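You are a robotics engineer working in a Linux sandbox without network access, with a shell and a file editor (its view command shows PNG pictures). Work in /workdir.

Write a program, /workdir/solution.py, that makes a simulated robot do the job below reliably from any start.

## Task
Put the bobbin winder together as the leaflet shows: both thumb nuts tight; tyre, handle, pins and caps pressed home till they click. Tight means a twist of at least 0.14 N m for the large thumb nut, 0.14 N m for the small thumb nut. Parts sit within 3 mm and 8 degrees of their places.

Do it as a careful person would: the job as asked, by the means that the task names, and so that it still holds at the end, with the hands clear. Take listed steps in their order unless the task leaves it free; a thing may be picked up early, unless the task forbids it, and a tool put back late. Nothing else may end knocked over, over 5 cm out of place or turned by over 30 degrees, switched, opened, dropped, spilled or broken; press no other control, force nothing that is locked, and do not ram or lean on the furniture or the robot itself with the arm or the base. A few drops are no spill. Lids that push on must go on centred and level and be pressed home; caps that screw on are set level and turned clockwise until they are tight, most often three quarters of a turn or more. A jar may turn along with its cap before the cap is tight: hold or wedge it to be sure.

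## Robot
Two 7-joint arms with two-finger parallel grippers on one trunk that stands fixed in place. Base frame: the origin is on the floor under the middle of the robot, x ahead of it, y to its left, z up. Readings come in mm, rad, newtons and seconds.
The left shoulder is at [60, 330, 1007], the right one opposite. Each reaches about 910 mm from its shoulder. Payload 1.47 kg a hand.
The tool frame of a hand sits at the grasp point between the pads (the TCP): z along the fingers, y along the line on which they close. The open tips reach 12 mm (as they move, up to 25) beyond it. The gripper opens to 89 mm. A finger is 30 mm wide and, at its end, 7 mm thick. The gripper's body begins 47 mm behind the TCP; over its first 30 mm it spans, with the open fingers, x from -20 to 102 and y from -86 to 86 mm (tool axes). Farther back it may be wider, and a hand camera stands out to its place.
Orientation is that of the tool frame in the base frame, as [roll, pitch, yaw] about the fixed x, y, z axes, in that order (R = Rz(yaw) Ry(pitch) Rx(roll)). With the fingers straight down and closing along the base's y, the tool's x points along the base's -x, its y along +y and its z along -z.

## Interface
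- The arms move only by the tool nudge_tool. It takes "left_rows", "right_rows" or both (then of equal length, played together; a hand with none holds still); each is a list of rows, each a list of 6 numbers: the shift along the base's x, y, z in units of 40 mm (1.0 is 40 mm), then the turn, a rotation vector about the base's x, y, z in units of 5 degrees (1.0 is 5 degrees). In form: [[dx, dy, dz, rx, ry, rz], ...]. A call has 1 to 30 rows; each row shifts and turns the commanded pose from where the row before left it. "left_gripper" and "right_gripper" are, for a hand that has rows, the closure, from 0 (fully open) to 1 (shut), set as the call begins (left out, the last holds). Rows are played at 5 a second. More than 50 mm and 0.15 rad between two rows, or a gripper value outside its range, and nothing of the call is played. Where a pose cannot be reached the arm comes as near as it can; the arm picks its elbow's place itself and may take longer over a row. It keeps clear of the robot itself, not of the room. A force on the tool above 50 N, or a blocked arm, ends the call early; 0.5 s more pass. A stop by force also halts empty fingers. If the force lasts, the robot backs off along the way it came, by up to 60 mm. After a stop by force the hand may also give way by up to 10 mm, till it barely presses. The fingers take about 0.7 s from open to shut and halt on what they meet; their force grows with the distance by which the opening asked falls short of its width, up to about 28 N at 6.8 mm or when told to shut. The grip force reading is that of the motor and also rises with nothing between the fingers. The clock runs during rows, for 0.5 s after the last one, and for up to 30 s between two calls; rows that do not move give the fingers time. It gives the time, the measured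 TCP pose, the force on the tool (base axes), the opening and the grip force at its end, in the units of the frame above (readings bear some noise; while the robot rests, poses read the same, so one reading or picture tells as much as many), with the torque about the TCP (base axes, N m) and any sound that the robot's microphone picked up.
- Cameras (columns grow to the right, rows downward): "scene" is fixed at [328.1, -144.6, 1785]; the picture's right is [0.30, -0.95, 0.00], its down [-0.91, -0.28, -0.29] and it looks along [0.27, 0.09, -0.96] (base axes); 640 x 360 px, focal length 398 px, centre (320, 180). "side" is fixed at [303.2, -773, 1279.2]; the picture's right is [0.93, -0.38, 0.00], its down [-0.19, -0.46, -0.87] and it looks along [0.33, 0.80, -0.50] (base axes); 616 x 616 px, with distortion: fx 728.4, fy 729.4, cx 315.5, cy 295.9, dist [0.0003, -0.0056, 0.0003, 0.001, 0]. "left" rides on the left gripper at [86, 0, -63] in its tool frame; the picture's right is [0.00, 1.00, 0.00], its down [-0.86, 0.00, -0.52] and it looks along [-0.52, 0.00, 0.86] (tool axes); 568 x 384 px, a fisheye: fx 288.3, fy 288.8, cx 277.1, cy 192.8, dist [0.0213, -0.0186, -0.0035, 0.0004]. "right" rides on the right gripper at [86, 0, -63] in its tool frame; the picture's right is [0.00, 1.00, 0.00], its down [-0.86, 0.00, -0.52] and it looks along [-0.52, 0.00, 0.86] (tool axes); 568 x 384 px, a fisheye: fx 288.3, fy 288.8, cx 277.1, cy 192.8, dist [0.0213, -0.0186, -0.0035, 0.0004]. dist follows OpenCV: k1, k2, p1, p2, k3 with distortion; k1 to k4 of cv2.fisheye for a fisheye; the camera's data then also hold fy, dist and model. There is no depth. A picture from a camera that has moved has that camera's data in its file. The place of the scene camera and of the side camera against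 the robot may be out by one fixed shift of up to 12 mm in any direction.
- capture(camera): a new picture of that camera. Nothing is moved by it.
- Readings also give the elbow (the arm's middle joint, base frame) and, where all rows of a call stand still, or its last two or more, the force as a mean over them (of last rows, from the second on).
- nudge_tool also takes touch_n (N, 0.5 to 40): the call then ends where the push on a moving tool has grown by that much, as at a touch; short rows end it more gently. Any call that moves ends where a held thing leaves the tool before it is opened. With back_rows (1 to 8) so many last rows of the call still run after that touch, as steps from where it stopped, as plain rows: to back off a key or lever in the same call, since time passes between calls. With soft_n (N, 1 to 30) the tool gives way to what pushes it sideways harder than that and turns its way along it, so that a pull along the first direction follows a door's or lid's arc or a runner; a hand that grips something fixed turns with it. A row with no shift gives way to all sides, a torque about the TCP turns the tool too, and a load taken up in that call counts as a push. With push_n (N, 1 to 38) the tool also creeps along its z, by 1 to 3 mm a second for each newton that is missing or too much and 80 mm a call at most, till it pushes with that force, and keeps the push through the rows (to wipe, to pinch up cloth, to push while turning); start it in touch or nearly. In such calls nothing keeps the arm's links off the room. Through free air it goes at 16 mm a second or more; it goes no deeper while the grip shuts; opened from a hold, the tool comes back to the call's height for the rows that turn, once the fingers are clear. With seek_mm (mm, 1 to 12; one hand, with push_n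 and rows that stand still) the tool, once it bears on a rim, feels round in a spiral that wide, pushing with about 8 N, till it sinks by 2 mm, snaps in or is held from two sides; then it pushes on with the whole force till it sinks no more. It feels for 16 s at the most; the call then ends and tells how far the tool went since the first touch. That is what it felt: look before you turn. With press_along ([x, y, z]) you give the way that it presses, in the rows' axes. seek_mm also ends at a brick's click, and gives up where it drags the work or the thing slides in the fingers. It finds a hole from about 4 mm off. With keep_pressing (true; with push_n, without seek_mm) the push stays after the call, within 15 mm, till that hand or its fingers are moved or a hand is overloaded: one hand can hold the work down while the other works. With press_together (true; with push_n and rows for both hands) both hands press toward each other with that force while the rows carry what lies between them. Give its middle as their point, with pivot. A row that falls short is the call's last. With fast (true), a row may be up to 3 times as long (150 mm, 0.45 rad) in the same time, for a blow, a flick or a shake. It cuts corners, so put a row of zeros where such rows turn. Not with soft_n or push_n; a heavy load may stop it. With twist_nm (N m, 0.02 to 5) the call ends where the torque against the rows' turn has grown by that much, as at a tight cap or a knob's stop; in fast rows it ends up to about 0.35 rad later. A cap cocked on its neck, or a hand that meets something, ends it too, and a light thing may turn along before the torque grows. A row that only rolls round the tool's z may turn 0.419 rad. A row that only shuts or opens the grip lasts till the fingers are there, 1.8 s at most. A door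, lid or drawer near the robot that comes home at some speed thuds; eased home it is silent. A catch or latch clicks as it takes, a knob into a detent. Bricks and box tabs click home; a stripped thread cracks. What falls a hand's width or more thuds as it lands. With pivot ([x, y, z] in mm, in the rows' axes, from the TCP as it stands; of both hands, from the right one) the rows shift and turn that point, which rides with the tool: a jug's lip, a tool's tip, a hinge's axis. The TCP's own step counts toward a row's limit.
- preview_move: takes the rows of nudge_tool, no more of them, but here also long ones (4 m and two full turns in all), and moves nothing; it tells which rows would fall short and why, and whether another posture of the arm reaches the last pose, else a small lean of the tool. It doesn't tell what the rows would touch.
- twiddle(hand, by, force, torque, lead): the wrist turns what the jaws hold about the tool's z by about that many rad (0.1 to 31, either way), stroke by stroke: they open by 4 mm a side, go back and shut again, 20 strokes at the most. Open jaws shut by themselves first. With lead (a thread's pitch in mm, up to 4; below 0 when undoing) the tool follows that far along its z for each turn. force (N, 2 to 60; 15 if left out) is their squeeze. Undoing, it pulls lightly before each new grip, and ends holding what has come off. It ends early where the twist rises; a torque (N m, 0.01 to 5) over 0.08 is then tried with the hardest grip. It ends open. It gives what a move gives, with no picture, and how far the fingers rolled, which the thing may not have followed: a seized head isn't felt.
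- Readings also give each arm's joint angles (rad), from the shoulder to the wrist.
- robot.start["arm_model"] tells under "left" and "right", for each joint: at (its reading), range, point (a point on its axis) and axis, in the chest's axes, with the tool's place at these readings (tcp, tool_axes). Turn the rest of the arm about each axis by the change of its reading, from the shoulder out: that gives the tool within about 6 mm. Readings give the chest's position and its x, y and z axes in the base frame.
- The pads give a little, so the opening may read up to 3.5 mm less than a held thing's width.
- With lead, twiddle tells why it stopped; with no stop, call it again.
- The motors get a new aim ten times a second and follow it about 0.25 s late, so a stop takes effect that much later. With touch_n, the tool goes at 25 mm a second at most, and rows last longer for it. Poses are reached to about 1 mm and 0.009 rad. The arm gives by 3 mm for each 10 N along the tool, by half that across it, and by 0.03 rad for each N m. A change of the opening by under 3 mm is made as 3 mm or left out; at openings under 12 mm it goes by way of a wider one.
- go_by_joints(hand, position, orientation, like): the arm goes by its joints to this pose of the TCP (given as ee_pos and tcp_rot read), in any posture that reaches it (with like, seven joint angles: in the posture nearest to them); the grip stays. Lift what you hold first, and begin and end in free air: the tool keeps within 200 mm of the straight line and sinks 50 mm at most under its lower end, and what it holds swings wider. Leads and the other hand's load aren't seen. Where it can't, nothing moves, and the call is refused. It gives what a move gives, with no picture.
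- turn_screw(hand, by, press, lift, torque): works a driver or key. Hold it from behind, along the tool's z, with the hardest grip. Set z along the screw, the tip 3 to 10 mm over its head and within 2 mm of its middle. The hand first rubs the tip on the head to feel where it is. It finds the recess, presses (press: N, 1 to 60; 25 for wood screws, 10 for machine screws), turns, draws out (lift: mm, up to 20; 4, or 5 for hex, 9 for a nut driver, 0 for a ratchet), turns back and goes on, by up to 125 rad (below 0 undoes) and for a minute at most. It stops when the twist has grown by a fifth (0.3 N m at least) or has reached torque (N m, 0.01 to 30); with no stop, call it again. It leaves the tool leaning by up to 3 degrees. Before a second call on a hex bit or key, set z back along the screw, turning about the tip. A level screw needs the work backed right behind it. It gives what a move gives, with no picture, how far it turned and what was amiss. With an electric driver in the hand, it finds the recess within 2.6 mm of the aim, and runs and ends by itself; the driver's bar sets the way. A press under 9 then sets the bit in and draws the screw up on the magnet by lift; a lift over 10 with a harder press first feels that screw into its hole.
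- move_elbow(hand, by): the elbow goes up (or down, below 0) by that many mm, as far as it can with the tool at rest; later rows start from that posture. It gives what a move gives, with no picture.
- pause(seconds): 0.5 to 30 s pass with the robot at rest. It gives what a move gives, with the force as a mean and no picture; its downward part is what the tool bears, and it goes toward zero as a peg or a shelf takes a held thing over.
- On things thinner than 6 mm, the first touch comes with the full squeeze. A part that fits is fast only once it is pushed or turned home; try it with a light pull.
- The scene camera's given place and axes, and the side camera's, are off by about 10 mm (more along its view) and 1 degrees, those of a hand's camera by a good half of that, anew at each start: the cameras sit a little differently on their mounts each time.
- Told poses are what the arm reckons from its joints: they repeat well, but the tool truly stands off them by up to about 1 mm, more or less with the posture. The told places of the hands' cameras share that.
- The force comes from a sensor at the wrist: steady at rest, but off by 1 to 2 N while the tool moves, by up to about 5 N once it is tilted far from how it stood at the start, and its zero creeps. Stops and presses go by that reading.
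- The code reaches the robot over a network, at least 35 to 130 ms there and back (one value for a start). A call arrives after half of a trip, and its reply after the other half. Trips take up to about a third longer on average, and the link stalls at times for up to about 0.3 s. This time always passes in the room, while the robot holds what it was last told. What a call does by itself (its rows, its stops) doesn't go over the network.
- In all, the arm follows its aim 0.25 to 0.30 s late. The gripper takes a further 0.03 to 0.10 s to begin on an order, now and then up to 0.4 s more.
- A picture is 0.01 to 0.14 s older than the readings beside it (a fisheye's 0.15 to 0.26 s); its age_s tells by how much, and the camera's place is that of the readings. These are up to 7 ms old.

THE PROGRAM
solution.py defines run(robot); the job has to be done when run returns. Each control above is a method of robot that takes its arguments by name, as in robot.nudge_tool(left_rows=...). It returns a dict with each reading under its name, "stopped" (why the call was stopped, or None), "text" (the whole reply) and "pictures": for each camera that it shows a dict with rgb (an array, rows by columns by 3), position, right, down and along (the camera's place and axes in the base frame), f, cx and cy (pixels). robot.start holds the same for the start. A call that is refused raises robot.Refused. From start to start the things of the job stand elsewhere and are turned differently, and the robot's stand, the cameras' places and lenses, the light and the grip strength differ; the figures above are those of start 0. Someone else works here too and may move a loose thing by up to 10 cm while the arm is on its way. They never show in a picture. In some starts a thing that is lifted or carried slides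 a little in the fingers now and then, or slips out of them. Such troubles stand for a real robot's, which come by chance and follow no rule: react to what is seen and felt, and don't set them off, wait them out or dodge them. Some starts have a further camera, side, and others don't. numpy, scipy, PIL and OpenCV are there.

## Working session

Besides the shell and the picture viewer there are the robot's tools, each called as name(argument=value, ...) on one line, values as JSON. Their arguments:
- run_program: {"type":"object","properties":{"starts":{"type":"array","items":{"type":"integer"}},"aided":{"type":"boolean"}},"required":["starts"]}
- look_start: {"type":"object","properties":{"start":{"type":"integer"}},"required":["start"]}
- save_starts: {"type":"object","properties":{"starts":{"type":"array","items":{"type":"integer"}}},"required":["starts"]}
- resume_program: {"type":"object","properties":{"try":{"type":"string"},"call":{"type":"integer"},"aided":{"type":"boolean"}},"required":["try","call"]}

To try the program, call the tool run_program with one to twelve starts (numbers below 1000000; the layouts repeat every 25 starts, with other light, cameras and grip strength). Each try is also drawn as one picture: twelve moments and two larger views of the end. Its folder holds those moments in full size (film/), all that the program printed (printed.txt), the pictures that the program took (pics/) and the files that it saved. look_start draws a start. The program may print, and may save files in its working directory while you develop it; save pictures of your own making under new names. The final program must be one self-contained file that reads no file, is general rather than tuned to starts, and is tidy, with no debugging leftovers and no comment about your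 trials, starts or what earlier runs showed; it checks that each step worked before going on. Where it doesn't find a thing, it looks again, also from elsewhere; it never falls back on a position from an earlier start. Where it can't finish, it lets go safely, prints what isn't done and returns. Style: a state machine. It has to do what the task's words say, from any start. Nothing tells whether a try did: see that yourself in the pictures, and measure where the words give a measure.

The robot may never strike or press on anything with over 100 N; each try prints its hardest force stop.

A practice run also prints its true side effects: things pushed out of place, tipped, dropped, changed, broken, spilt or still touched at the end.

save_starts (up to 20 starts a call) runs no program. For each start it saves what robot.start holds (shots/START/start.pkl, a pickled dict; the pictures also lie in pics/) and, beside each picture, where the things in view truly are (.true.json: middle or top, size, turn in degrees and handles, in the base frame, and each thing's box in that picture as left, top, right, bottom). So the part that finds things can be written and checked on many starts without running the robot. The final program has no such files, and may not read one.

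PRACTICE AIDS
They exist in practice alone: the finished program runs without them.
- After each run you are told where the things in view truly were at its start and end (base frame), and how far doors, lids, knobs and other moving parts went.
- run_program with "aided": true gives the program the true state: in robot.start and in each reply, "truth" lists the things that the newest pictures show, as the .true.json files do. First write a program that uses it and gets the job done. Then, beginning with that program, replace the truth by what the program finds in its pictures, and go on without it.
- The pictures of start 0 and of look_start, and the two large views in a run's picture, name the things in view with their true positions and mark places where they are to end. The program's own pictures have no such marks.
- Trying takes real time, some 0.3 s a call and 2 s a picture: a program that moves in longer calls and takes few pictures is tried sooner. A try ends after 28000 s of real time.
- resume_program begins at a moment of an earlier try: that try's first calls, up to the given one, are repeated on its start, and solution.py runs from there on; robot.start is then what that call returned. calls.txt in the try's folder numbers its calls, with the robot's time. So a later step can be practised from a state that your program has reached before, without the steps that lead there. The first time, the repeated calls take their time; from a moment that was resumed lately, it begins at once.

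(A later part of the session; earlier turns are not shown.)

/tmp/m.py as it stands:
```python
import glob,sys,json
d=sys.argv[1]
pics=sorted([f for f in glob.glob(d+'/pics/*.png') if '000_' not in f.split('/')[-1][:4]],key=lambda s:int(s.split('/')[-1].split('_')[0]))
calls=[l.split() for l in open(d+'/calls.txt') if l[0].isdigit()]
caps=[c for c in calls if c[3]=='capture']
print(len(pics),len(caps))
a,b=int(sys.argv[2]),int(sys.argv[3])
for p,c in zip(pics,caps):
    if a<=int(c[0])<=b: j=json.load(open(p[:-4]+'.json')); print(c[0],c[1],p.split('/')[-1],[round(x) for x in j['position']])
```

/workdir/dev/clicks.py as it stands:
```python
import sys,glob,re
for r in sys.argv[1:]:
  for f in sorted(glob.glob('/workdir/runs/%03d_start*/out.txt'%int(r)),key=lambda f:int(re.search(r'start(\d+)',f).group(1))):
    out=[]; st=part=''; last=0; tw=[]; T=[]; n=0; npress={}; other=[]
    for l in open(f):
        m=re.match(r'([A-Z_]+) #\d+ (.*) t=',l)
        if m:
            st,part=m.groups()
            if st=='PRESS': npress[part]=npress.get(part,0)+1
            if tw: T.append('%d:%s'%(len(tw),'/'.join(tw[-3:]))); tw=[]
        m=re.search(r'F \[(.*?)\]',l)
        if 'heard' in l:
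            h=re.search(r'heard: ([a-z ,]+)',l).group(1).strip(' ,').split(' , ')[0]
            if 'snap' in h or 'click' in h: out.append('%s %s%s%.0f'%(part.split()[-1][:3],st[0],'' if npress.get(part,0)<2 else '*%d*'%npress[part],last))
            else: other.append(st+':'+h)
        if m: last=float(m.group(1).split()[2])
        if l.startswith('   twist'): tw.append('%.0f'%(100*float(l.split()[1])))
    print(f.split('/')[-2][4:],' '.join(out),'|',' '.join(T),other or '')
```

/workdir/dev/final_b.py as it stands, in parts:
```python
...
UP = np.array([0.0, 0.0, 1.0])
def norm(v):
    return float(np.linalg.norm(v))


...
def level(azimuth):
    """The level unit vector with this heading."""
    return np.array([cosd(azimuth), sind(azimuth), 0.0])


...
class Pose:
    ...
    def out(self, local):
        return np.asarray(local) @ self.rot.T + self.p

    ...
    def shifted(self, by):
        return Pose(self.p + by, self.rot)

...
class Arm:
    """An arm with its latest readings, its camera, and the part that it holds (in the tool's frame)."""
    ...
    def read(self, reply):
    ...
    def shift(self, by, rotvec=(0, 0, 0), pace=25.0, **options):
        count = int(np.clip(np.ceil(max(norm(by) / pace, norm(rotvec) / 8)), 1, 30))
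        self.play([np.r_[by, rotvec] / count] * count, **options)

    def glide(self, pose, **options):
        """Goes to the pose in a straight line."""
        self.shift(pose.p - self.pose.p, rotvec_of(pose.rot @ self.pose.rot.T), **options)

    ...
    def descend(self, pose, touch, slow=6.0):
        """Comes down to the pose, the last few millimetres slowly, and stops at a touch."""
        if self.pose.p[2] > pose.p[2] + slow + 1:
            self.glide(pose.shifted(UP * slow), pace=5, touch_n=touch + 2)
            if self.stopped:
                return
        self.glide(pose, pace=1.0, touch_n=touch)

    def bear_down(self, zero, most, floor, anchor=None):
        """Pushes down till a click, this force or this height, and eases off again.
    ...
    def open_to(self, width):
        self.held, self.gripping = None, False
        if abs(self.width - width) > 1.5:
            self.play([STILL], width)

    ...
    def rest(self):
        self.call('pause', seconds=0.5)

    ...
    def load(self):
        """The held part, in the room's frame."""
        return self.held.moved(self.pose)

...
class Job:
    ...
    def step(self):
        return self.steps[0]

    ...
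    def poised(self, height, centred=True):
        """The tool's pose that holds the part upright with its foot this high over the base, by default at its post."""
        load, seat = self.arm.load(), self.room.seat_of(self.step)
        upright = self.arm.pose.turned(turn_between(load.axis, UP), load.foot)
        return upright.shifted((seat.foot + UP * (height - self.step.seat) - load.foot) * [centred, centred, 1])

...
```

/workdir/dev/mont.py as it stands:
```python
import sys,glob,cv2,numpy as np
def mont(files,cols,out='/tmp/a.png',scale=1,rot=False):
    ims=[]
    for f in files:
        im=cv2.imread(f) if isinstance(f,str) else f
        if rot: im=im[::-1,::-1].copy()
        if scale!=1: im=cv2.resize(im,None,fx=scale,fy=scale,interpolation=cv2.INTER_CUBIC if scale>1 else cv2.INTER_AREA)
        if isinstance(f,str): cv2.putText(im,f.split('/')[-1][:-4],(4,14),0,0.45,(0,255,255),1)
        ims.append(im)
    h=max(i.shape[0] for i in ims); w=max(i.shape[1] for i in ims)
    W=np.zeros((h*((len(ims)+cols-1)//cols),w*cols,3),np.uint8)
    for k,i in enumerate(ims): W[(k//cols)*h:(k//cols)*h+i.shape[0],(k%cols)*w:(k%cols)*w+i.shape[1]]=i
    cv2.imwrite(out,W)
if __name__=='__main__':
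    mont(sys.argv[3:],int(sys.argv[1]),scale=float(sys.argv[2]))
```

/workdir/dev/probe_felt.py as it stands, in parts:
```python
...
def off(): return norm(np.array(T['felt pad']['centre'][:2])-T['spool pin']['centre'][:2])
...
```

View /tmp/a.png

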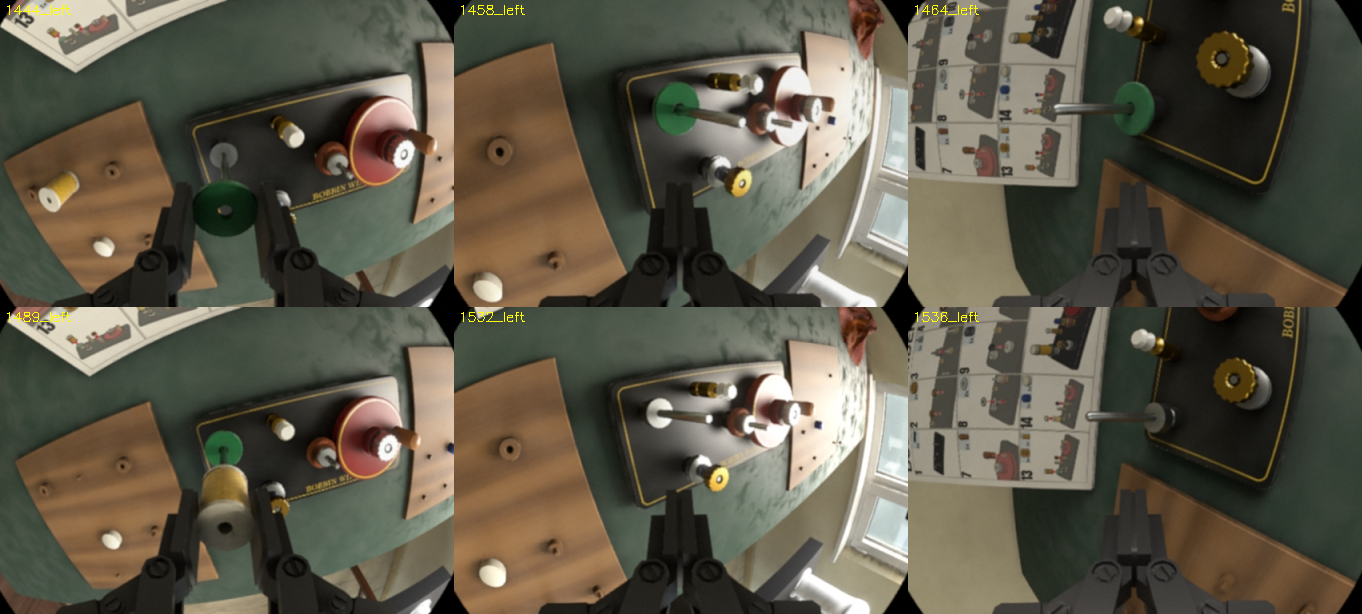

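```bash
cd /workdir && cat > /tmp/sp.py <<'E'
import glob,re
n=0
for f in sorted(glob.glob('/workdir/runs/0[3-6]*_start*/out.txt')):
    t=open(f).read()
    for m in re.finditer(r'FIT #(\d+) cotton spool.*?\n(.*?)\n(?:VERIFY|RECOVER) #(\d+)',t,re.S):
        n+=1
        k=int(m[3])-int(m[1]); L=[l for l in m[2].split('\n') if l.strip().startswith('#')]
        first=int(L[0].split()[0][1:]) if L else 0
        span=int(m[3])-first
        big=max([max(abs(float(x)) for x in re.search(r'F \[(.*?)\]',l)[1].split()) for l in L if 'F [' in l]+[0])
        if span>7 or big>7 or re.search('057_start(90|96)',f):
            print(f.split('/')[-2],span,big)
            for l in L: print('   ',re.sub(r'\s+',' ',l)[:130])
print(n)
E
python /tmp/sp.py | head -120; grep -n "SPOOL\b\|FELT\b\|SPOOL_PIN" src/s25_parts.py
```

```text
030_start28 28 7.5
     #1322 foot [30.8 91.4 78.8] F [ 0. 1.5 -0.2] w 27.7 {'touch_n': 4} stopped in row 7 (left hand): TOUCH
     #1324 foot [30.6 91.5 78.9] F [-0.3 0.9 5.7] w 27.7 
     #1325 foot [29.7 91.5 78.8] F [0.4 0.8 7.5] w 27.7 
     #1329 foot [31.8 91.6 79. ] F [0.1 1. 0.4] w 27.7 {'touch_n': 4} stopped in row 8 (left hand): TOUCH
     #1331 foot [32. 91.5 79. ] F [0. 0.9 5.9] w 27.7 
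     #1332 foot [31.4 91.5 79. ] F [0.4 0.7 7.5] w 27.7 
     #1336 foot [31.6 93.3 78.9] F [-0.6 2. 3. ] w 27.7 {'touch_n': 4} 
     #1339 foot [29.9 92.5 78.8] F [-0.4 0.6 0.4] w 27.7 {'touch_n': 4} stopped in row 7 (left hand): TOUCH
     #1341 foot [29.6 92.5 78.8] F [-0.5 0.5 6.4] w 27.7 
     #1342 foot [29. 92.5 78.8] F [0.5 0.7 6.7] w 27.7 
     #1346 foot [28.4 92.2 74.9] F [-0.4 0.8 -0.5] w 27.7 {'touch_n': 4} 
     #1347 foot [29. 91.8 32.3] F [-0.1 1. -1. ] w 27.7 {'touch_n': 6} 
     #1348 foot [28.3 91.8 26.5] F [0.5 1.1 0.3] w 27.7 {'touch_n': 4} stopped in row 10 (left hand): TOUCH
038_start50 33 9.1
     #1299 foot [32.6 93. 78.3] F [0.3 0.4 1.5] w 28.1 {'touch_n': 4} stopped in row 8 (left hand): TOUCH
     #1301 foot [32.8 92.6 78.3] F [-0.1 0.6 6.7] w 28.1 
     #1302 foot [32.7 92.6 78.3] F [1. 0.5 8. ] w 28.1 
     #1306 foot [34.3 92.9 78.6] F [0.1 0.7 1.4] w 28.1 {'touch_n': 4} stopped in row 8 (left hand): TOUCH
     #1308 foot [34.5 92.9 78.6] F [0.7 0.3 6.8] w 28.1 
     #1309 foot [34.3 93.1 78.6] F [0.8 0.2 8.6] w 28.1 
     #1313 foot [33.1 93.8 78.4] F [-0.1 0.5 1.6] w 28.1 {'touch_n': 4} stopped in row 7 (left hand): TOUCH
     #1315 foot [32.8 93.9 78.3] F [1. 0.1 6.9] w 28.1 
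     #1316 foot [32.8 93.8 78.3] F [-0.2 0.8 9.1] w 28.1 
     #1320 foot [31.9 94.1 78.4] F [0.1 0.6 1.3] w 28.1 {'touch_n': 4} stopped in row 8 (left hand): TOUCH
     #1322 foot [32. 93.7 78.3] F [-0.5 0.7 7.4] w 28.1 
     #1323 foot [31.9 93.9 78.3] F [0.9 0.7 7.8] w 28.1 
     #1327 foot [31. 92.5 75.3] F [0. 0.4 0.8] w 28.1 {'touch_n': 4} 
     #1329 foot [30. 92.7 31.7] F [0.3 0.2 0.6] w 28.1 {'touch_n': 6} 
     #1330 foot [29.9 92.6 25.9] F [0.3 0.4 1.3] w 28.1 {'touch_n': 4} stopped in row 9 (left hand): TOUCH
038_start57 28 8.6
     #1185 foot [31. 93.1 78.9] F [1.5 0.2 1. ] w 27.3 {'touch_n': 4} stopped in row 8 (left hand): TOUCH
     #1187 foot [30.9 92.6 78.9] F [1.5 0. 6.7] w 27.3 
     #1188 foot [30.8 92.8 78.9] F [ 1.6 -0.4 8.6] w 27.3 
     #1192 foot [32.1 93.5 78.9] F [1.8 0. 0.9] w 27.3 {'touch_n': 4} stopped in row 8 (left hand): TOUCH
     #1194 foot [32.3 93.2 78.9] F [0.9 0.3 6.6] w 27.3 
     #1195 foot [32.1 93.5 78.8] F [2.2 0.1 8.2] w 27.3 
     #1199 foot [31. 94.9 78.7] F [2.9 0. 3.8] w 27.3 {'touch_n': 4} 
     #1202 foot [30.2 94.3 78.8] F [ 2.5 -0.1 3.4] w 27.3 {'touch_n': 4} 
     #1205 foot [29. 92.4 78.6] F [0.9 0.1 4. ] w 27.3 {'touch_n': 4} 
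     #1208 foot [30.1 92.3 74.4] F [1.9 0. 0.3] w 27.3 {'touch_n': 4} 
     #1210 foot [30.1 91.8 32.4] F [2. 0.3 0.5] w 27.3 {'touch_n': 6} 
     #1211 foot [30.1 91.6 26. ] F [2.4 0.1 4.1] w 27.3 {'touch_n': 4} 
046_start12 11 0.8
     #1174 go_by_joints , the hardest at 50 N
     #1175 foot [29.5 93.3 92.1] F [-0.2 -0.3 -0.5] w 27.6 , the hardest at 50 N
     #1176 pause , the hardest at 50 N
     #1178 foot [30.6 91.8 87.4] F [ 0.1 0.1 -0.2] w 27.6 , the hardest at 50 N
     #1179 foot [29.6 92.7 81.3] F [0.2 0.2 0. ] w 27.6 , the hardest at 50 N
     #1180 foot [29.9 92.2 74.7] F [ 0.4 0.3 -0.3] w 27.6 {'touch_n': 4} , the hardest at 50 N
     #1181 foot [30.1 92. 75.9] F [0. 0. 0.2] w 27.6 , the hardest at 50 N
     #1182 foot [30.3 91.6 31.4] F [0. 0.1 0. ] w 27.6 {'touch_n': 6} , the hardest at 50 N
     #1183 foot [30.5 91.2 26. ] F [0.1 0.6 0.3] w 27.6 {'touch_n': 4} , the hardest at 50 N stopped in row 9 (left hand): TOUCH
     #1184 tcp [28.2 92.1 76. ] F [ 0.1 0.8 -0.3] w 36.8 , the hardest at 50 N
     #1185 tcp [ 27.8 92.5 120.9] F [ 0.1 0. -0.4] w 36.8 , the hardest at 50 N
052_start45 8 1.3
     #1158 foot [29.5 91.7 76.4] F [ 0.9 -1.3 1.1] w 28.1 {'touch_n': 4} 
     #1161 foot [30.7 91.9 73.7] F [-0.1 -0.9 -0.3] w 28.1 {'touch_n': 4} 
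     #1163 foot [29.8 91.8 32.2] F [ 0. -0.7 -0.4] w 28.1 {'touch_n': 6} 
     #1164 foot [30.8 91.7 25.9] F [-0.4 -1.1 0.1] w 28.1 {'touch_n': 4} stopped in row 10 (left hand): TOUCH
054_start70 8 2.2
     #1291 foot [29.6 92.9 77.2] F [ 0.8 -2.2 2.2] w 27.9 {'touch_n': 4} 
     #1294 foot [30.3 92.4 74.2] F [-0.9 -1.9 -0.2] w 27.9 {'touch_n': 4} 
     #1296 foot [30.2 92.1 32.3] F [-0.9 -1.6 -0.1] w 27.9 {'touch_n': 6} 
     #1297 foot [30.7 92. 26.3] F [-0.6 -1.9 0.4] w 27.9 {'touch_n': 4} stopped in row 10 (left hand): TOUCH
054_start71 16 9.8
     #1405 foot [30.6 92.3 77. ] F [ 2.4 -0.6 4.8] w 27.6 {'touch_n': 4} 
     #1408 foot [32.2 93.1 78.7] F [ 0.6 -0.7 2.4] w 27.6 {'touch_n': 4} stopped in row 8 (left hand): TOUCH
     #1410 foot [32.5 92.6 78.7] F [-0.5 -1. 8.1] w 27.6 
     #1411 foot [32.5 93.1 78.7] F [ 0.2 -0.6 9.8] w 27.6 
     #1415 foot [31. 93.4 76.1] F [ 0.2 -0.7 1.7] w 27.6 {'touch_n': 4} stopped in row 7 (left hand): TOUCH
     #1418 foot [30.2 92.5 32.2] F [ 0. -0.4 2. ] w 27.6 {'touch_n': 6} 
     #1419 foot [30.7 92.5 26. ] F [ 0.2 -0.3 2.1] w 27.6 {'touch_n': 4} stopped in row 10 (left hand): TOUCH
057_start90 5 3.5
     #1421 foot [30.5 93.1 75.4] F [-1.8 1. 0.7] w 27.7 {'touch_n': 4} 
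     #1423 foot [30.1 92.1 32. ] F [-1.9 1.4 0.6] w 27.7 {'touch_n': 6} 
     #1424 foot [30.8 92.3 25.8] F [-2.8 1.7 3.5] w 27.7 {'touch_n': 4} 
057_start96 5 0.9
     #1500 foot [32. 92.6 74.7] F [-0.2 0. 0.2] w 27.7 {'touch_n': 4} 
     #1502 foot [30.8 92.3 32.8] F [0.6 0.4 0.4] w 27.7 {'touch_n': 6} 
     #1503 foot [30.2 91.8 25.7] F [0.8 0.1 0.9] w 27.7 {'touch_n': 4} stopped in row 10 (left hand): TOUCH
063_start101 11 3.0
     #1600 foot [32. 91.3 76.8] F [ 0.3 -0.6 1.8] w 27.5 {'touch_n': 4} 
     #1603 foot [33. 91. 77.1] F [-1.9 -0.2 3. ] w 27.5 {'touch_n': 4} 
     #1606 foot [32.4 92.7 75.8] F [-0.6 -0.5 0.4] w 27.5 {'touch_n': 4} 
     #1608 foot [29.9 92. 31.8] F [-0.5 -0.5 0.3] w 27.5 {'touch_n': 6} 
     #1609 foot [30.4 91.6 26.2] F [-0.5 -0.4 1. ] w 27.5 {'touch_n': 4} stopped in row 9 (left hand): TOUCH
065_start129 8 2.6
     #1303 foot [29.4 93. 76.5] F [2.6 0.2 0.3] w 27.9 {'touch_n': 4} 
     #1306 foot [31.6 91.9 75.1] F [-0.7 0.1 -1.3] w 27.9 {'touch_n': 4} 
     #1308 foot [29.2 92.3 31.8] F [ 1.5 0. -1.1] w 27.9 {'touch_n': 6} 
     #1309 foot [29.9 92.3 25.7] F [0.5 0.2 1.7] w 27.9 {'touch_n': 4} 
065_start131 36 8.7
     #1223 foot [30.9 94.3 78.5] F [ 1.4 -1.3 3.5] w 28.0 {'touch_n': 4} 
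     #1226 foot [32.3 93.5 78.3] F [ 0.7 -1.4 0.5] w 28.0 {'touch_n': 4} stopped in row 9 (left hand): TOUCH
     #1228 foot [32.4 93.6 78.3] F [ 1.3 -1.9 5.2] w 28.0 
     #1229 foot [32.3 93.4 78.2] F [ 0.7 -1.6 8.5] w 28.0 
     #1233 foot [31.5 95.8 78.3] F [ 0.7 -1.7 0.9] w 28.0 {'touch_n': 4} stopped in row 7 (left hand): TOUCH
     #1235 foot [31.6 95.9 78.3] F [ 1.4 -1.9 5.4] w 28.0 
     #1236 foot [31.5 95.7 78.3] F [ 0.4 -1.2 8.5] w 28.0 
     #1240 foot [30.4 95.8 78.3] F [ 0.6 -1.5 0.8] w 28.0 {'touch_n': 4} stopped in row 8 (left hand): TOUCH
     #1242 foot [30.4 95.8 78.3] F [ 1.1 -1.6 6.6] w 28.0 
     #1243 foot [30.4 95.8 78.3] F [ 0.6 -1.6 8.7] w 28.0 
     #1247 foot [29.5 93.9 78.2] F [ 0.8 -1.9 0.5] w 28.0 {'touch_n': 4} stopped in row 8 (left hand): TOUCH
     #1249 foot [29.1 93.9 78.3] F [ 1.5 -2.1 6.1] w 28.0 
     #1250 foot [29.2 93.9 78.2] F [ 1.1 -2. 8.1] w 28.0 
     #1254 foot [30.7 93.1 75. ] F [ 0.5 -1.9 0. ] w 28.0 {'touch_n': 4} 
     #1256 foot [30.1 92. 31.6] F [ 0.8 -2. -0.1] w 28.0 {'touch_n': 6} 
     #1257 foot [30.8 91.5 25.7] F [ 0.4 -2. 0.8] w 28.0 {'touch_n': 4} stopped in row 9 (left hand): TOUCH
75
66:SPOOL_PIN = Kind('spool pin', Shape([(0, 0), (1.8, 0), (2.5, 0.8), (2.5, 12), (11, 12), (11, 22), (2.5, 22),
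71:FELT = Kind('felt pad', tube(3.9, 16.8, 4), (0, 4), (Colour.GREEN,), True)
73:SPOOL = Kind('cotton spool', mirrored([(3.4, 0), (14.1, 0), (14.1, 3.2), (13.1, 3.2)], 43), (28, 43),
128:    Step(SPOOL_PIN, SPOOL_SOCKET, 12.1, 0, Finish.CLICK),
130:    Step(FELT, SPOOL_SOCKET, 79, 22),
131:    Step(SPOOL, SPOOL_SOCKET, 79, 26),
```

```bash
cd /workdir && cat > solution.py <<'E'
import sys; sys.path[:0]=['/workdir/src','/workdir/dev']
from s80_job import *
np.set_printoptions(precision=1,suppress=True,linewidth=250,legacy='1.25')
def brief(r):
    ex=' '.join(l for l in r.get('text','').split('\n') if l and not l.startswith(('left_','right_','clock','chest','left joints','right joints')))
    print(np.array(r['left_ee_pos']),'F',np.array(r['left_wrist_force']),'w',r['left_gripper_width'],ex[:140])
class Log:
    def __init__(s,robot): s.robot=robot; s.start=robot.start; s.Refused=robot.Refused; s.n=0
    def __getattr__(s,name):
        def call(**a):
            r=getattr(s.robot,name)(**a); brief(r); s.n+=1
            if s.n%5==0: s.robot.capture(camera='left')
            return r
        return call
def run(robot):
    brief(robot.start); robot.capture(camera='left')
    arm=Arm(Log(robot),'left')
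    arm.bear_down(np.zeros(3),7,arm.pose.p[2]-45)
    robot.capture(camera='left')
    arm.open_to(36); robot.capture(camera='left')
    arm.shift(UP*45,pace=12); robot.capture(camera='left')
E
python /tmp/m.py runs/066_start144 1180 1300 | tail -22
```

```text
162 162
1192 1665.7 1257_left.png [805, 154, 903]
1198 1671.8 1263_left.png [662, 65, 883]
1201 1674.9 1266_left.png [667, 225, 876]
1207 1680.7 1273_left.png [786, 352, 897]
1213 1687.4 1279_left.png [831, 270, 926]
1222 1700.6 1288_left.png [826, 57, 982]
1236 1719.5 1302_left.png [806, 157, 931]
1241 1725.3 1307_left.png [657, 63, 911]
1250 1739.0 1316_right.png [552, -202, 845]
1257 1747.2 1323_right.png [604, -48, 864]
1264 1754.9 1330_right.png [684, -99, 897]
1273 1768.0 1340_right.png [801, 18, 936]
1286 1784.5 1353_right.png [712, 66, 912]
1292 1790.5 1359_right.png [675, -92, 892]
1296 1796.0 1363_right.png [587, -320, 854]
```

resume_program(try="066_start138", call=1424)

```text
start 138: the program ran to its end; ended at 1979 s after 7 calls; force stops 1, the hardest at 640 N; side effects: winder felt on the floor; winder spool on the floor; picture: runs/067_start138/film.png
truly, at the start (base frame, mm): brass spacer middle [627.0, 17.0, 745.0], turned -110.0 degrees; brass spacer middle [516.0, -281.0, 745.0], turned -26.0 degrees; bobbin spindle middle [845.0, -24.0, 761.0], turned 13.0 degrees; brass bobbin middle [578.0, -401.0, 746.0], turned -142.0 degrees; drive wheel middle [686.0, -434.0, 753.0], turned 145.0 degrees; tension disc middle [602.0, 230.0, 758.0], turned -90.0 degrees; tension disc middle [602.0, 290.0, 758.0], turned -90.0 degrees; tension spring middle [637.0, 119.0, 746.0], turned 46.0 degrees; felt pad middle [677.0, 245.0, 758.0], turned -90.0 degrees; cotton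 spool middle [772.0, 315.0, 769.0], turned -90.0 degrees; rubber tyre middle [560.0, -197.0, 750.0], turned 70.0 degrees; bobbin cap middle [672.0, -210.0, 755.0], turned -90.0 degrees; large thumb nut middle [525.0, 34.0, 747.0], turned 109.0 degrees; crank handle middle [716.0, -178.0, 757.0], turned 28.0 degrees; small thumb nut middle [577.0, 119.0, 746.0], turned -32.0 degrees; spool pin middle [714.0, 484.0, 748.0], turned 35.0 degrees
truly, at the end (base frame, mm): brass spacer middle [737.0, 41.0, 761.0], turned -111.0 degrees; brass spacer middle [736.0, -19.0, 761.0], turned -11.0 degrees; bobbin spindle middle [736.0, 41.0, 787.0], turned 13.0 degrees; brass bobbin middle [578.0, -401.0, 746.0], turned -142.0 degrees; drive wheel middle [736.0, -19.0, 779.0], turned -88.0 degrees; tension disc middle [705.0, 98.0, 773.0], turned 39.0 degrees; tension disc middle [705.0, 98.0, 768.0], turned -97.0 degrees; tension spring middle [706.0, 99.0, 782.0], turned 8.0 degrees; felt pad middle [1163.0, -829.0, 2.0], turned -84.0 degrees; cotton spool middle [-861.0, 1989.0, 13.0], turned 162.0 degrees; rubber tyre middle [736.0, 41.0, 773.0], turned 115.0 degrees; bobbin cap middle [672.0, -210.0, 755.0], turned -90.0 degrees; large thumb nut middle [737.0, -20.0, 797.0], turned 94.0 degrees; crank handle middle [737.0, -52.0, 796.0], turned -90.0 degrees; small thumb nut middle [704.0, 98.0, 794.0], turned -21.0 degrees; spool pin middle [768.0, 133.0, 798.0], turned -150.0 degrees
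[760.5 133.1 837.2] F [ 2.4  1.3 -1.1] w 27.6 
[787.1 137.1 895.4] F [-5.2 -6.2 -4.3] w 32.4 heard: thud stops so far: 1, the hardest at 640 N stopped in row 1 (left hand): the force on the tool passed its limit at 640 N (the reading
[ 817.2  156.2 1018.2] F [ 0.1  0.5 -0.6] w 35.5 left hand out of reach, approached as far as the arm can: row 1 (row 1: the arm is stretched; short by 0.0 mm and 0.052 rad) heard: thud, th
[ 811.   148.8 1026.3] F [ 0.6  0.7 -0.1] w 35.5 stops so far: 1, the hardest at 640 N
```

```bash
cd /workdir && ls runs/067_start138/pics runs/067_start138/film; tail -8 runs/067_start138/calls.txt; P=runs/067_start138/pics; python dev/mont.py 3 0.8 $(ls $P/*.png | head -6)
```

```text
runs/067_start138/film:
00_0s.png
01_44s.png
02_104s.png
03_165s.png
04_291s.png
05_446s.png
06_679s.png
07_840s.png
08_1035s.png
09_1293s.png
10_1676s.png
11_1979s.png

runs/067_start138/pics:
1496_left.json
1496_left.png
1498_left.json
1498_left.png
1500_left.json
1500_left.png
1502_left.json
1502_left.png
1424 1973.7 s nudge_tool
1425 1973.7 s capture
1426 1974.5 s nudge_tool
1427 1974.5 s capture
1428 1977.5 s nudge_tool
1429 1977.5 s capture
1430 1979.1 s nudge_tool
1431 1979.2 s capture
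```

View /tmp/a.png

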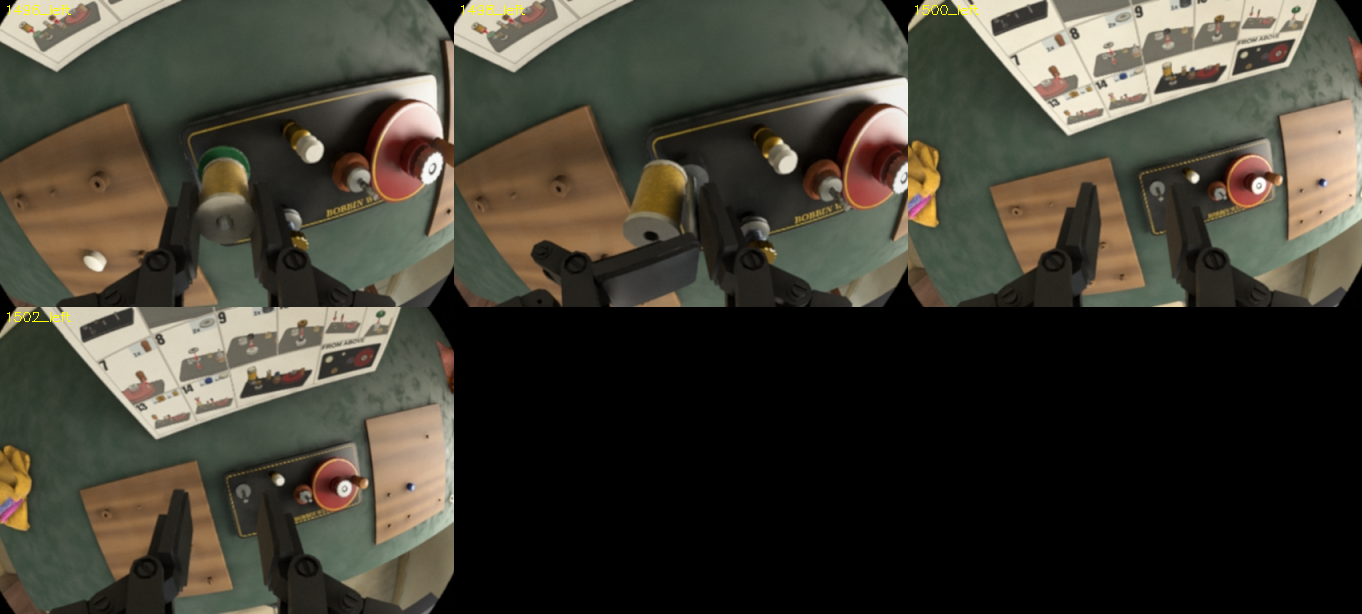

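```bash
cd /workdir && cat dev/probe_felt.py | head -60; cat > solution.py <<'E'
import numpy as np
np.set_printoptions(precision=2,suppress=True,linewidth=250,legacy='1.25')
def brief(r):
    t=[{k:v for k,v in x.items() if k not in('size','box','boxes','handles')} for x in r.get('truth',[]) if any(w in str(x.get('name')) for w in('felt','spool'))]
    print(r.get('clock'),r.get('left_ee_pos'),'F',r.get('left_wrist_force'),'w',r.get('left_gripper_width'),' | '.join(' '.join(str(v) for v in x.values()) for x in t)[:230])
def run(robot):
    brief(robot.start); print(robot.start['left_torque'],robot.start['left_tcp_rot'],robot.start['stopped'])
    for i in range(16): brief(robot.capture(camera='left'))
E
```

```text
import sys; sys.path.insert(0,'/workdir/dev')
from harness import *
T={}; last=[None]
do=Spy.do
def doing(s,name,a):
    r=do(s,name,a); t=r.get('truth') or []; t=t if isinstance(t,list) else sum(t.values(),[])
    for x in t:
        if isinstance(x,dict): T[x.get('name')]=x
    if s.job.room and s.job.room.part(FELT):
        now=[(T[n]['centre'],T[n]['yaw'],T[n].get('tilt')) for n in ('felt pad','spool pin') if n in T]
        if now!=last[0]: print('      T',s.n+1,name,now)
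        last[0]=now
    return r
Spy.do=doing
def off(): return norm(np.array(T['felt pad']['centre'][:2])-T['spool pin']['centre'][:2])
fit0=Job.fit
def fit(self):
    arm,step=self.arm,self.step
    if step.kind is not SPOOL: return fit0(self)
    for reach in (1.5,2.8,4.0):
        zero=self.line_up()
        if self.thread_on(zero,reach): break
    arm.glide(self.poised(self.foot_height()),pace=0.5)
    arm.descend(self.poised(step.seat+6,False),4,0)
    rng=np.random.default_rng(1)
    for i in range(110):
        style='B' if i<45 else 'A'; print('TRIAL',i,style)
        side=np.r_[rng.normal(0,0.7,2),0]
        arm.glide(self.poised(step.seat+6).shifted(side),pace=5)
        arm.descend(self.poised(step.seat+(2 if style=='B' else -3),False),4,12); print('  foot %.1f'%self.foot_height())
        arm.open_to(self.carry.put.opening)
        if i%5==4: arm.robot.capture(camera=arm.side)
        if off()>4: print('EVENT',i,style); raise SystemExit
        arm.play([STILL],0); arm.held=self.room.seat_of(step).moved(arm.pose.inverse()); 
        if i%4==3:
            arm.open_to(self.carry.put.opening); arm.glide(self.carry.put.pose.shifted(self.room.seat_of(step).centre-self.carry.put.body.centre),pace=5); arm.play([STILL],0); arm.held=self.room.seat_of(step).moved(arm.pose.inverse())
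        arm.held.centre[1]=0
    print('NO EVENT'); raise SystemExit
Job.fit=fit; Job.will_be_shut_in=lambda s,b:False
def edit(job,state): job.steps.sort(key=lambda s:s.kind not in (SPOOL_PIN,FELT,SPOOL))
def run(robot): play(robot,edit=edit,until=lambda job,s: job.count['setbacks']>3)
```

resume_program(try="066_start138", call=1424, aided=true)

```text
start 138: the program ran to its end; ended at 1975 s after 16 calls; force stops 0; side effects: winder felt on the floor; picture: runs/068_start138/film.png
truly, at the start (base frame, mm): brass spacer middle [627.0, 17.0, 745.0], turned -110.0 degrees; brass spacer middle [516.0, -281.0, 745.0], turned -26.0 degrees; bobbin spindle middle [845.0, -24.0, 761.0], turned 13.0 degrees; brass bobbin middle [578.0, -401.0, 746.0], turned -142.0 degrees; drive wheel middle [686.0, -434.0, 753.0], turned 145.0 degrees; tension disc middle [602.0, 230.0, 758.0], turned -90.0 degrees; tension disc middle [602.0, 290.0, 758.0], turned -90.0 degrees; tension spring middle [637.0, 119.0, 746.0], turned 46.0 degrees; felt pad middle [677.0, 245.0, 758.0], turned -90.0 degrees; cotton spool middle [772.0, 315.0, 769.0], turned -90.0 degrees; rubber tyre middle [560.0, -197.0, 750.0], turned 70.0 degrees; bobbin cap middle [672.0, -210.0, 755.0], turned -90.0 degrees; large thumb nut middle [525.0, 34.0, 747.0], turned 109.0 degrees; crank handle middle [716.0, -178.0, 757.0], turned 28.0 degrees; small thumb nut middle [577.0, 119.0, 746.0], turned -32.0 degrees; spool pin middle [714.0, 484.0, 748.0], turned 35.0 degrees
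truly, at the end (base frame, mm): brass spacer middle [737.0, 41.0, 761.0], turned -111.0 degrees; bobbin spindle middle [737.0, 40.0, 787.0], turned 13.0 degrees; brass bobbin middle [578.0, -401.0, 746.0], turned -142.0 degrees; drive wheel middle [737.0, -19.0, 779.0], turned -89.0 degrees; tension disc middle [705.0, 98.0, 773.0], turned 39.0 degrees; tension disc middle [705.0, 98.0, 768.0], turned -97.0 degrees; tension spring middle [706.0, 99.0, 782.0], turned 8.0 degrees; felt pad middle [1261.0, -834.0, 17.0], turned 146.0 degrees; cotton spool middle [755.0, 225.0, 761.0], turned -161.0 degrees; rubber tyre middle [737.0, 40.0, 773.0], turned 115.0 degrees; bobbin cap middle [672.0, -210.0, 755.0], turned -90.0 degrees; large thumb nut middle [737.0, -20.0, 797.0], turned 94.0 degrees; crank handle middle [737.0, -52.0, 796.0], turned -90.0 degrees; small thumb nut middle [705.0, 98.0, 794.0], turned -21.0 degrees; spool pin middle [769.0, 134.0, 797.0], turned 99.0 degrees; spool cap middle [677.0, 315.0, 754.0], turned -90.0 degrees
6.0, -751.0, 170.0] -130.0 68 [148.0, 192.0] | cotton spool [755.0, 225.0, 761.0] -161.0 90 [742.0, 780.0] | spool pin [769.0, 134.0, 797.0] 99.0 4 [757.0, 837.0] | spool cap [677.0, 315.0, 754.0] -90.0 0 [748.0, 761.
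None None F None w None felt pad [1271.0, -786.0, 21.0] -76.0 89 [-2.0, 44.0] | cotton spool [755.0, 225.0, 761.0] -161.0 90 [742.0, 780.0] | spool pin [769.0, 134.0, 797.0] 99.0 4 [757.0, 837.0] | spool cap [677.0, 315.0, 754.0] -90.0 0 [748.0, 761.0]
None None F None w None felt pad [1270.0, -832.0, 21.0] 92.0 77 [-1.0, 44.0] | cotton spool [755.0, 225.0, 761.0] -161.0 90 [742.0, 780.0] | spool pin [769.0, 134.0, 797.0] 99.0 4 [757.0, 837.0] | spool cap [677.0, 315.0, 754.0] -90.0 0 [748.0, 761.0]
None None F None w None felt pad [1263.0, -832.0, 17.0] 125.0 95 [-6.0, 40.0] | cotton spool [755.0, 225.0, 761.0] -161.0 90 [742.0, 780.0] | spool pin [769.0, 134.0, 797.0] 99.0 4 [757.0, 837.0] | spool cap [677.0, 315.0, 754.0] -90.0 0 [748.0, 761.0]
None None F None w None felt pad [1261.0, -834.0, 17.0] 145.0 103 [-5.0, 39.0] | cotton spool [755.0, 225.0, 761.0] -161.0 90 [742.0, 780.0] | spool pin [769.0, 134.0, 797.0] 99.0 4 [757.0, 837.0] | spool cap [677.0, 315.0, 754.0] -90.0 0 [748.0, 761.0]
None None F None w None felt pad [1261.0, -834.0, 17.0] 146.0 104 [-5.0, 39.0] | cotton spool [755.0, 225.0, 761.0] -161.0 90 [742.0, 780.0] | spool pin [769.0, 134.0, 797.0] 99.0 4 [757.0, 837.0] | spool cap [677.0, 315.0, 754.0] -90.0 0 [748.0, 761.0]
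None None F None w None felt pad [1261.0, -834.0, 17.0] 146.0 104 [-5.0, 39.0] | cotton spool [755.0, 225.0, 761.0] -161.0 90 [742.0, 780.0] | spool pin [769.0, 134.0, 797.0] 99.0 4 [757.0, 837.0] | spool cap [677.0, 315.0, 754.0] -90.0 0 [748.0, 761.0]
None None F None w None felt pad [1261.0, -834.0, 17.0] 146.0 104 [-5.0, 39.0] | cotton spool [755.0, 225.0, 761.0] -161.0 90 [742.0, 780.0] | spool pin [769.0, 134.0, 797.0] 99.0 4 [757.0, 837.0] | spool cap [677.0, 315.0, 754.0] -90.0 0 [748.0, 761.0]
None None F None w None felt pad [1261.0, -834.0, 17.0] 146.0 104 [-5.0, 39.0] | cotton spool [755.0, 225.0, 761.0] -161.0 90 [742.0, 780.0] | spool pin [769.0, 134.0, 797.0] 99.0 4 [757.0, 837.0] | spool cap [677.0, 315.0, 754.0] -90.0 0 [748.0, 761.0]
None None F None w None felt pad [1261.0, -834.0, 17.0] 146.0 104 [-5.0, 39.0] | cotton spool [755.0, 225.0, 761.0] -161.0 90 [742.0, 780.0] | spool pin [769.0, 134.0, 797.0] 99.0 4 [757.0, 837.0] | spool cap [677.0, 315.0, 754.0] -90.0 0 [748.0, 761.0]
```

```bash
cd /workdir && head -8 runs/068_start138/printed.txt | cut -c1-260; tail -17 runs/068_start138/calls.txt | head -8 | tr '\n' ';'; cat > /tmp/c.py <<'E'
import sys,glob,cv2; sys.path.insert(0,'/workdir/dev')
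from mont import mont
fs=sorted(glob.glob('/workdir/runs/068_start138/pics/*.png'))[:6]
mont([cv2.resize(cv2.imread(f)[150:340,190:370],None,fx=1.3,fy=1.3,interpolation=cv2.INTER_CUBIC) for f in fs],6)
E
python /tmp/c.py
```

```text
1973.7 [760.5, 133.1, 837.2] F [2.4, 1.3, -1.1] w 27.6 felt pad [767.0, 132.0, 780.0] -98.0 1 [778.0, 782.0] | cotton spool [766.0, 132.0, 810.0] -113.0 1 [788.0, 831.0] | spool pin [766.0, 132.0, 795.0] 90.0 1 [756.0, 835.0] | spool cap [677.0, 315.0, 754.0] 
[-0.03, 0.0, -0.03] [-3.126, -0.169, -0.265] None
None None F None w None felt pad [768.0, 131.0, 781.0] -128.0 1 [779.0, 783.0] | cotton spool [766.0, 132.0, 810.0] -113.0 1 [788.0, 831.0] | spool pin [766.0, 132.0, 795.0] 90.0 1 [756.0, 835.0] | spool cap [677.0, 315.0, 754.0] -90.0 0 [748.0, 761.0]
None None F None w None felt pad [771.0, 133.0, 781.0] -57.0 5 [777.0, 785.0] | cotton spool [766.0, 132.0, 810.0] -113.0 1 [788.0, 831.0] | spool pin [766.0, 132.0, 795.0] 90.0 1 [756.0, 835.0] | spool cap [677.0, 315.0, 754.0] -90.0 0 [748.0, 761.0]
None None F None w None felt pad [771.0, 134.0, 781.0] -55.0 6 [776.0, 785.0] | cotton spool [766.0, 131.0, 810.0] -113.0 1 [788.0, 831.0] | spool pin [766.0, 132.0, 795.0] 90.0 1 [756.0, 835.0] | spool cap [677.0, 315.0, 754.0] -90.0 0 [748.0, 761.0]
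None None F None w None felt pad [771.0, 133.0, 785.0] -57.0 6 [781.0, 789.0] | cotton spool [766.0, 131.0, 810.0] -113.0 1 [788.0, 831.0] | spool pin [766.0, 132.0, 795.0] 90.0 1 [756.0, 835.0] | spool cap [677.0, 315.0, 754.0] -90.0 0 [748.0, 761.0]
None None F None w None felt pad [1270.0, -784.0, 652.0] 149.0 30 [642.0, 662.0] | cotton spool [763.0, 206.0, 774.0] -137.0 138 [745.0, 802.0] | spool pin [769.0, 134.0, 797.0] 99.0 4 [757.0, 837.0] | spool cap [677.0, 315.0, 754.0] -90.0 0 [748.0, 761.
None None F None w None felt pad [1267.0, -765.0, 384.0] -60.0 80 [363.0, 404.0] | cotton spool [756.0, 224.0, 762.0] -161.0 92 [743.0, 782.0] | spool pin [769.0, 134.0, 797.0] 99.0 4 [757.0, 837.0] | spool cap [677.0, 315.0, 754.0] -90.0 0 [748.0, 761.0
1424 1973.7 s nudge_tool;1425 1973.7 s capture;1426 1973.8 s capture;1427 1973.9 s capture;1428 1974.0 s capture;1429 1974.5 s capture;1430 1974.6 s capture;1431 1974.7 s capture;
```

View /tmp/a.png

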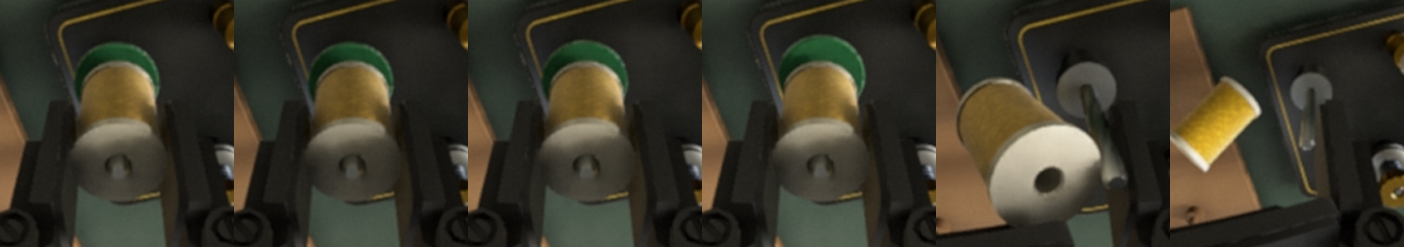

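```bash
cd /workdir && cat > /tmp/j.py <<'E'
import glob,re,ast,numpy as np,collections
for f in sorted(glob.glob('/workdir/runs/062_start*/out.txt')):
    t=open(f).read().split('\n'); last=None; big=[]; trial=-1; F=[]; pj=[]
    for l in t:
        if l.startswith('TRIAL'): trial=int(l.split()[1])
        m=re.match(r'\s+T (\d+) (\w+) (.*)',l)
        if m:
            v=ast.literal_eval(m[3])
            if last and len(v)==2:
                dy=(v[0][1]-last[0][1]+180)%360-180; dp=(v[1][1]-last[1][1]+180)%360-180
                if abs(dy)>=4: big.append((trial,int(m[1]),int(dy)))
                if abs(dp)>=4: pj.append((trial,int(dp)))
            if len(v)==2: last=v
        m=re.search(r'F \[(.*?)\]',l)
        if m and trial>=0: F.append([float(x) for x in m[1].split()])
    F=np.array(F).reshape(-1,3)
    print(f.split('/')[-2],trial,'side sd',F[:,:2].std(0).round(1) if len(F) else '', len(big),big[:8],'pin',pj[:4])
E
python /tmp/j.py; grep -A22 "FIT.*cotton spool" runs/062_start90/out.txt | cut -c1-150; grep -l "felt pad has slid" runs/*/out.txt runs/*/printed.txt; python dev/clicks.py 57 | grep -E "start(90|96)"
```

```text
062_start28 109 side sd [0.6 0.6] 0 [] pin []
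062_start62 109 side sd [0.7 0.4] 0 [] pin []
062_start63 109 side sd [0.6 0.3] 0 [] pin []
062_start64 109 side sd [0.5 0.5] 0 [] pin []
062_start66 109 side sd [0.5 0.6] 0 [] pin []
062_start87 109 side sd [0.6 0.4] 0 [] pin []
062_start88 109 side sd [0.6 0.4] 0 [] pin []
062_start90 109 side sd [0.7 0.5] 0 [] pin []
062_start92 109 side sd [0.5 0.4] 0 [] pin []
062_start93 109 side sd [0.5 0.3] 1 [(75, 691, 4)] pin []
062_start96 -1 side sd  0 [] pin []
062_start98 109 side sd [0.7 0.3] 0 [] pin []
FIT #358 cotton spool t=500 cpu=49
   carried 13 lift 22 off 1.7 dq [-0.03 -0.01  0.06 -0.04 -0.05  0.05  0.03] None
   base 93 [736.93  90.61 755.6 ] 0.16
   held [ 0.26 -0.24  0.04] 0.6 m 0.54 slid [ 0.28 -0.25  0.07] 0.6 m 0.54
    #366 foot [29.3 91.  73.9] F [ 0.8  0.3 -0.4] w 27.7 {'touch_n': 4} 
      T 368 nudge_tool [([767.0, 182.0, 780.0], -105.0, 0), ([767.0, 182.0, 795.0], 120.0, 0)]
    #368 foot [29.6 91.2 31.5] F [ 0.2  0.6 -0.3] w 27.7 {'touch_n': 6} 
    #369 foot [29.9 92.2 32.4] F [ 0.4  0.3 -0.4] w 27.7 {'touch_n': 4} 
TRIAL 0 B
      T 371 nudge_tool [([767.0, 182.0, 780.0], -105.0, 1), ([767.0, 182.0, 795.0], 120.0, 1)]
    #371 foot [29.8 92.3 27.7] F [ 0.4  0.8 -0.4] w 27.7 {'touch_n': 4} 
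  foot 27.7
      T 372 nudge_tool [([767.0, 182.0, 780.0], -105.0, 1), ([767.0, 183.0, 795.0], 120.0, 1)]
    #373 tcp [27.6 92.9 77.7] F [0.8 0.4 0. ] w 27.7  
TRIAL 1 B
      T 374 nudge_tool [([767.0, 182.0, 780.0], -105.0, 1), ([767.0, 182.0, 795.0], 120.0, 1)]
    #375 foot [30.3 91.4 28.1] F [ 0.4  0.7 -0.4] w 27.7 {'touch_n': 4} 
  foot 28.1
    #377 tcp [27.8 91.8 79.9] F [ 0.5  0.7 -0.1] w 27.7  
TRIAL 2 B
      T 379 nudge_tool [([767.0, 182.0, 780.0], -105.0, 0), ([767.0, 182.0, 795.0], 120.0, 0)]
    #379 foot [30.2 91.9 28. ] F [0.2 0.4 0.1] w 27.7 {'touch_n': 4} 
  foot 28.0
runs/057_start90/out.txt
runs/057_start96/out.txt
runs/058_start96/out.txt
start90 tyr P21 han P16 pin F19 gui F10 cap F19 cap P25 | 5:18/21/28 5:19/19/25 
start96 tyr P22 han F6 pin F12 gui F10 cap P22 cap F14 | 3:-20/28/33 14:15/23/21 
```

```bash
cd /workdir && python - <<'E'
s=open('dev/probe_felt.py').read()
a=s.index('    rng=np.random.default_rng(1)'); b=s.index("Job.fit=fit")
s=s[:a]+'''    rng=np.random.default_rng(int(arm.pose.p[0]*100))
    def check(what):
        if off()>3.5: print('EVENT',what); raise SystemExit
    home=self.poised(step.seat+6)
    for r in (1.5,2.2,3,4):
        for yaw in range(0,360,30):
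            print('TRIAL 0 side',r,yaw)
            arm.glide(home.shifted(r*level(yaw)),pace=5); arm.rest(); print('  load',norm((arm.force-zero)[:2])); check(('side',r,yaw))
    for i in range(30):
        print('TRIAL',i+1,'stroke')
        arm.glide(self.poised(step.seat+3),pace=5)
        arm.descend(self.poised(step.seat-2,False),3,12)
        t=rng.uniform(-20,20); pv=(arm.load().foot-arm.pose.p).tolist()
        arm.shift(np.r_[rng.normal(0,1,2),0],[0,0,t],pivot=pv); check(('twist',i))
        arm.shift(UP*10,[0,0,-t],pivot=(arm.load().foot-arm.pose.p).tolist())
        arm.glide(self.poised(74),pace=8); arm.call('pause',seconds=2); check(('up',i))
        arm.descend(self.poised(step.seat+6).shifted(np.r_[rng.normal(0,1.3,2),0]),4,0.01); print('  load',norm((arm.force-zero)[:2])); check(('down',i))
    print('NO EVENT'); raise SystemExit
'''+s[b:]
open('dev/probe2.py','w').write(s); open('solution.py','w').write(s)
E
```

```text
(no output)
```

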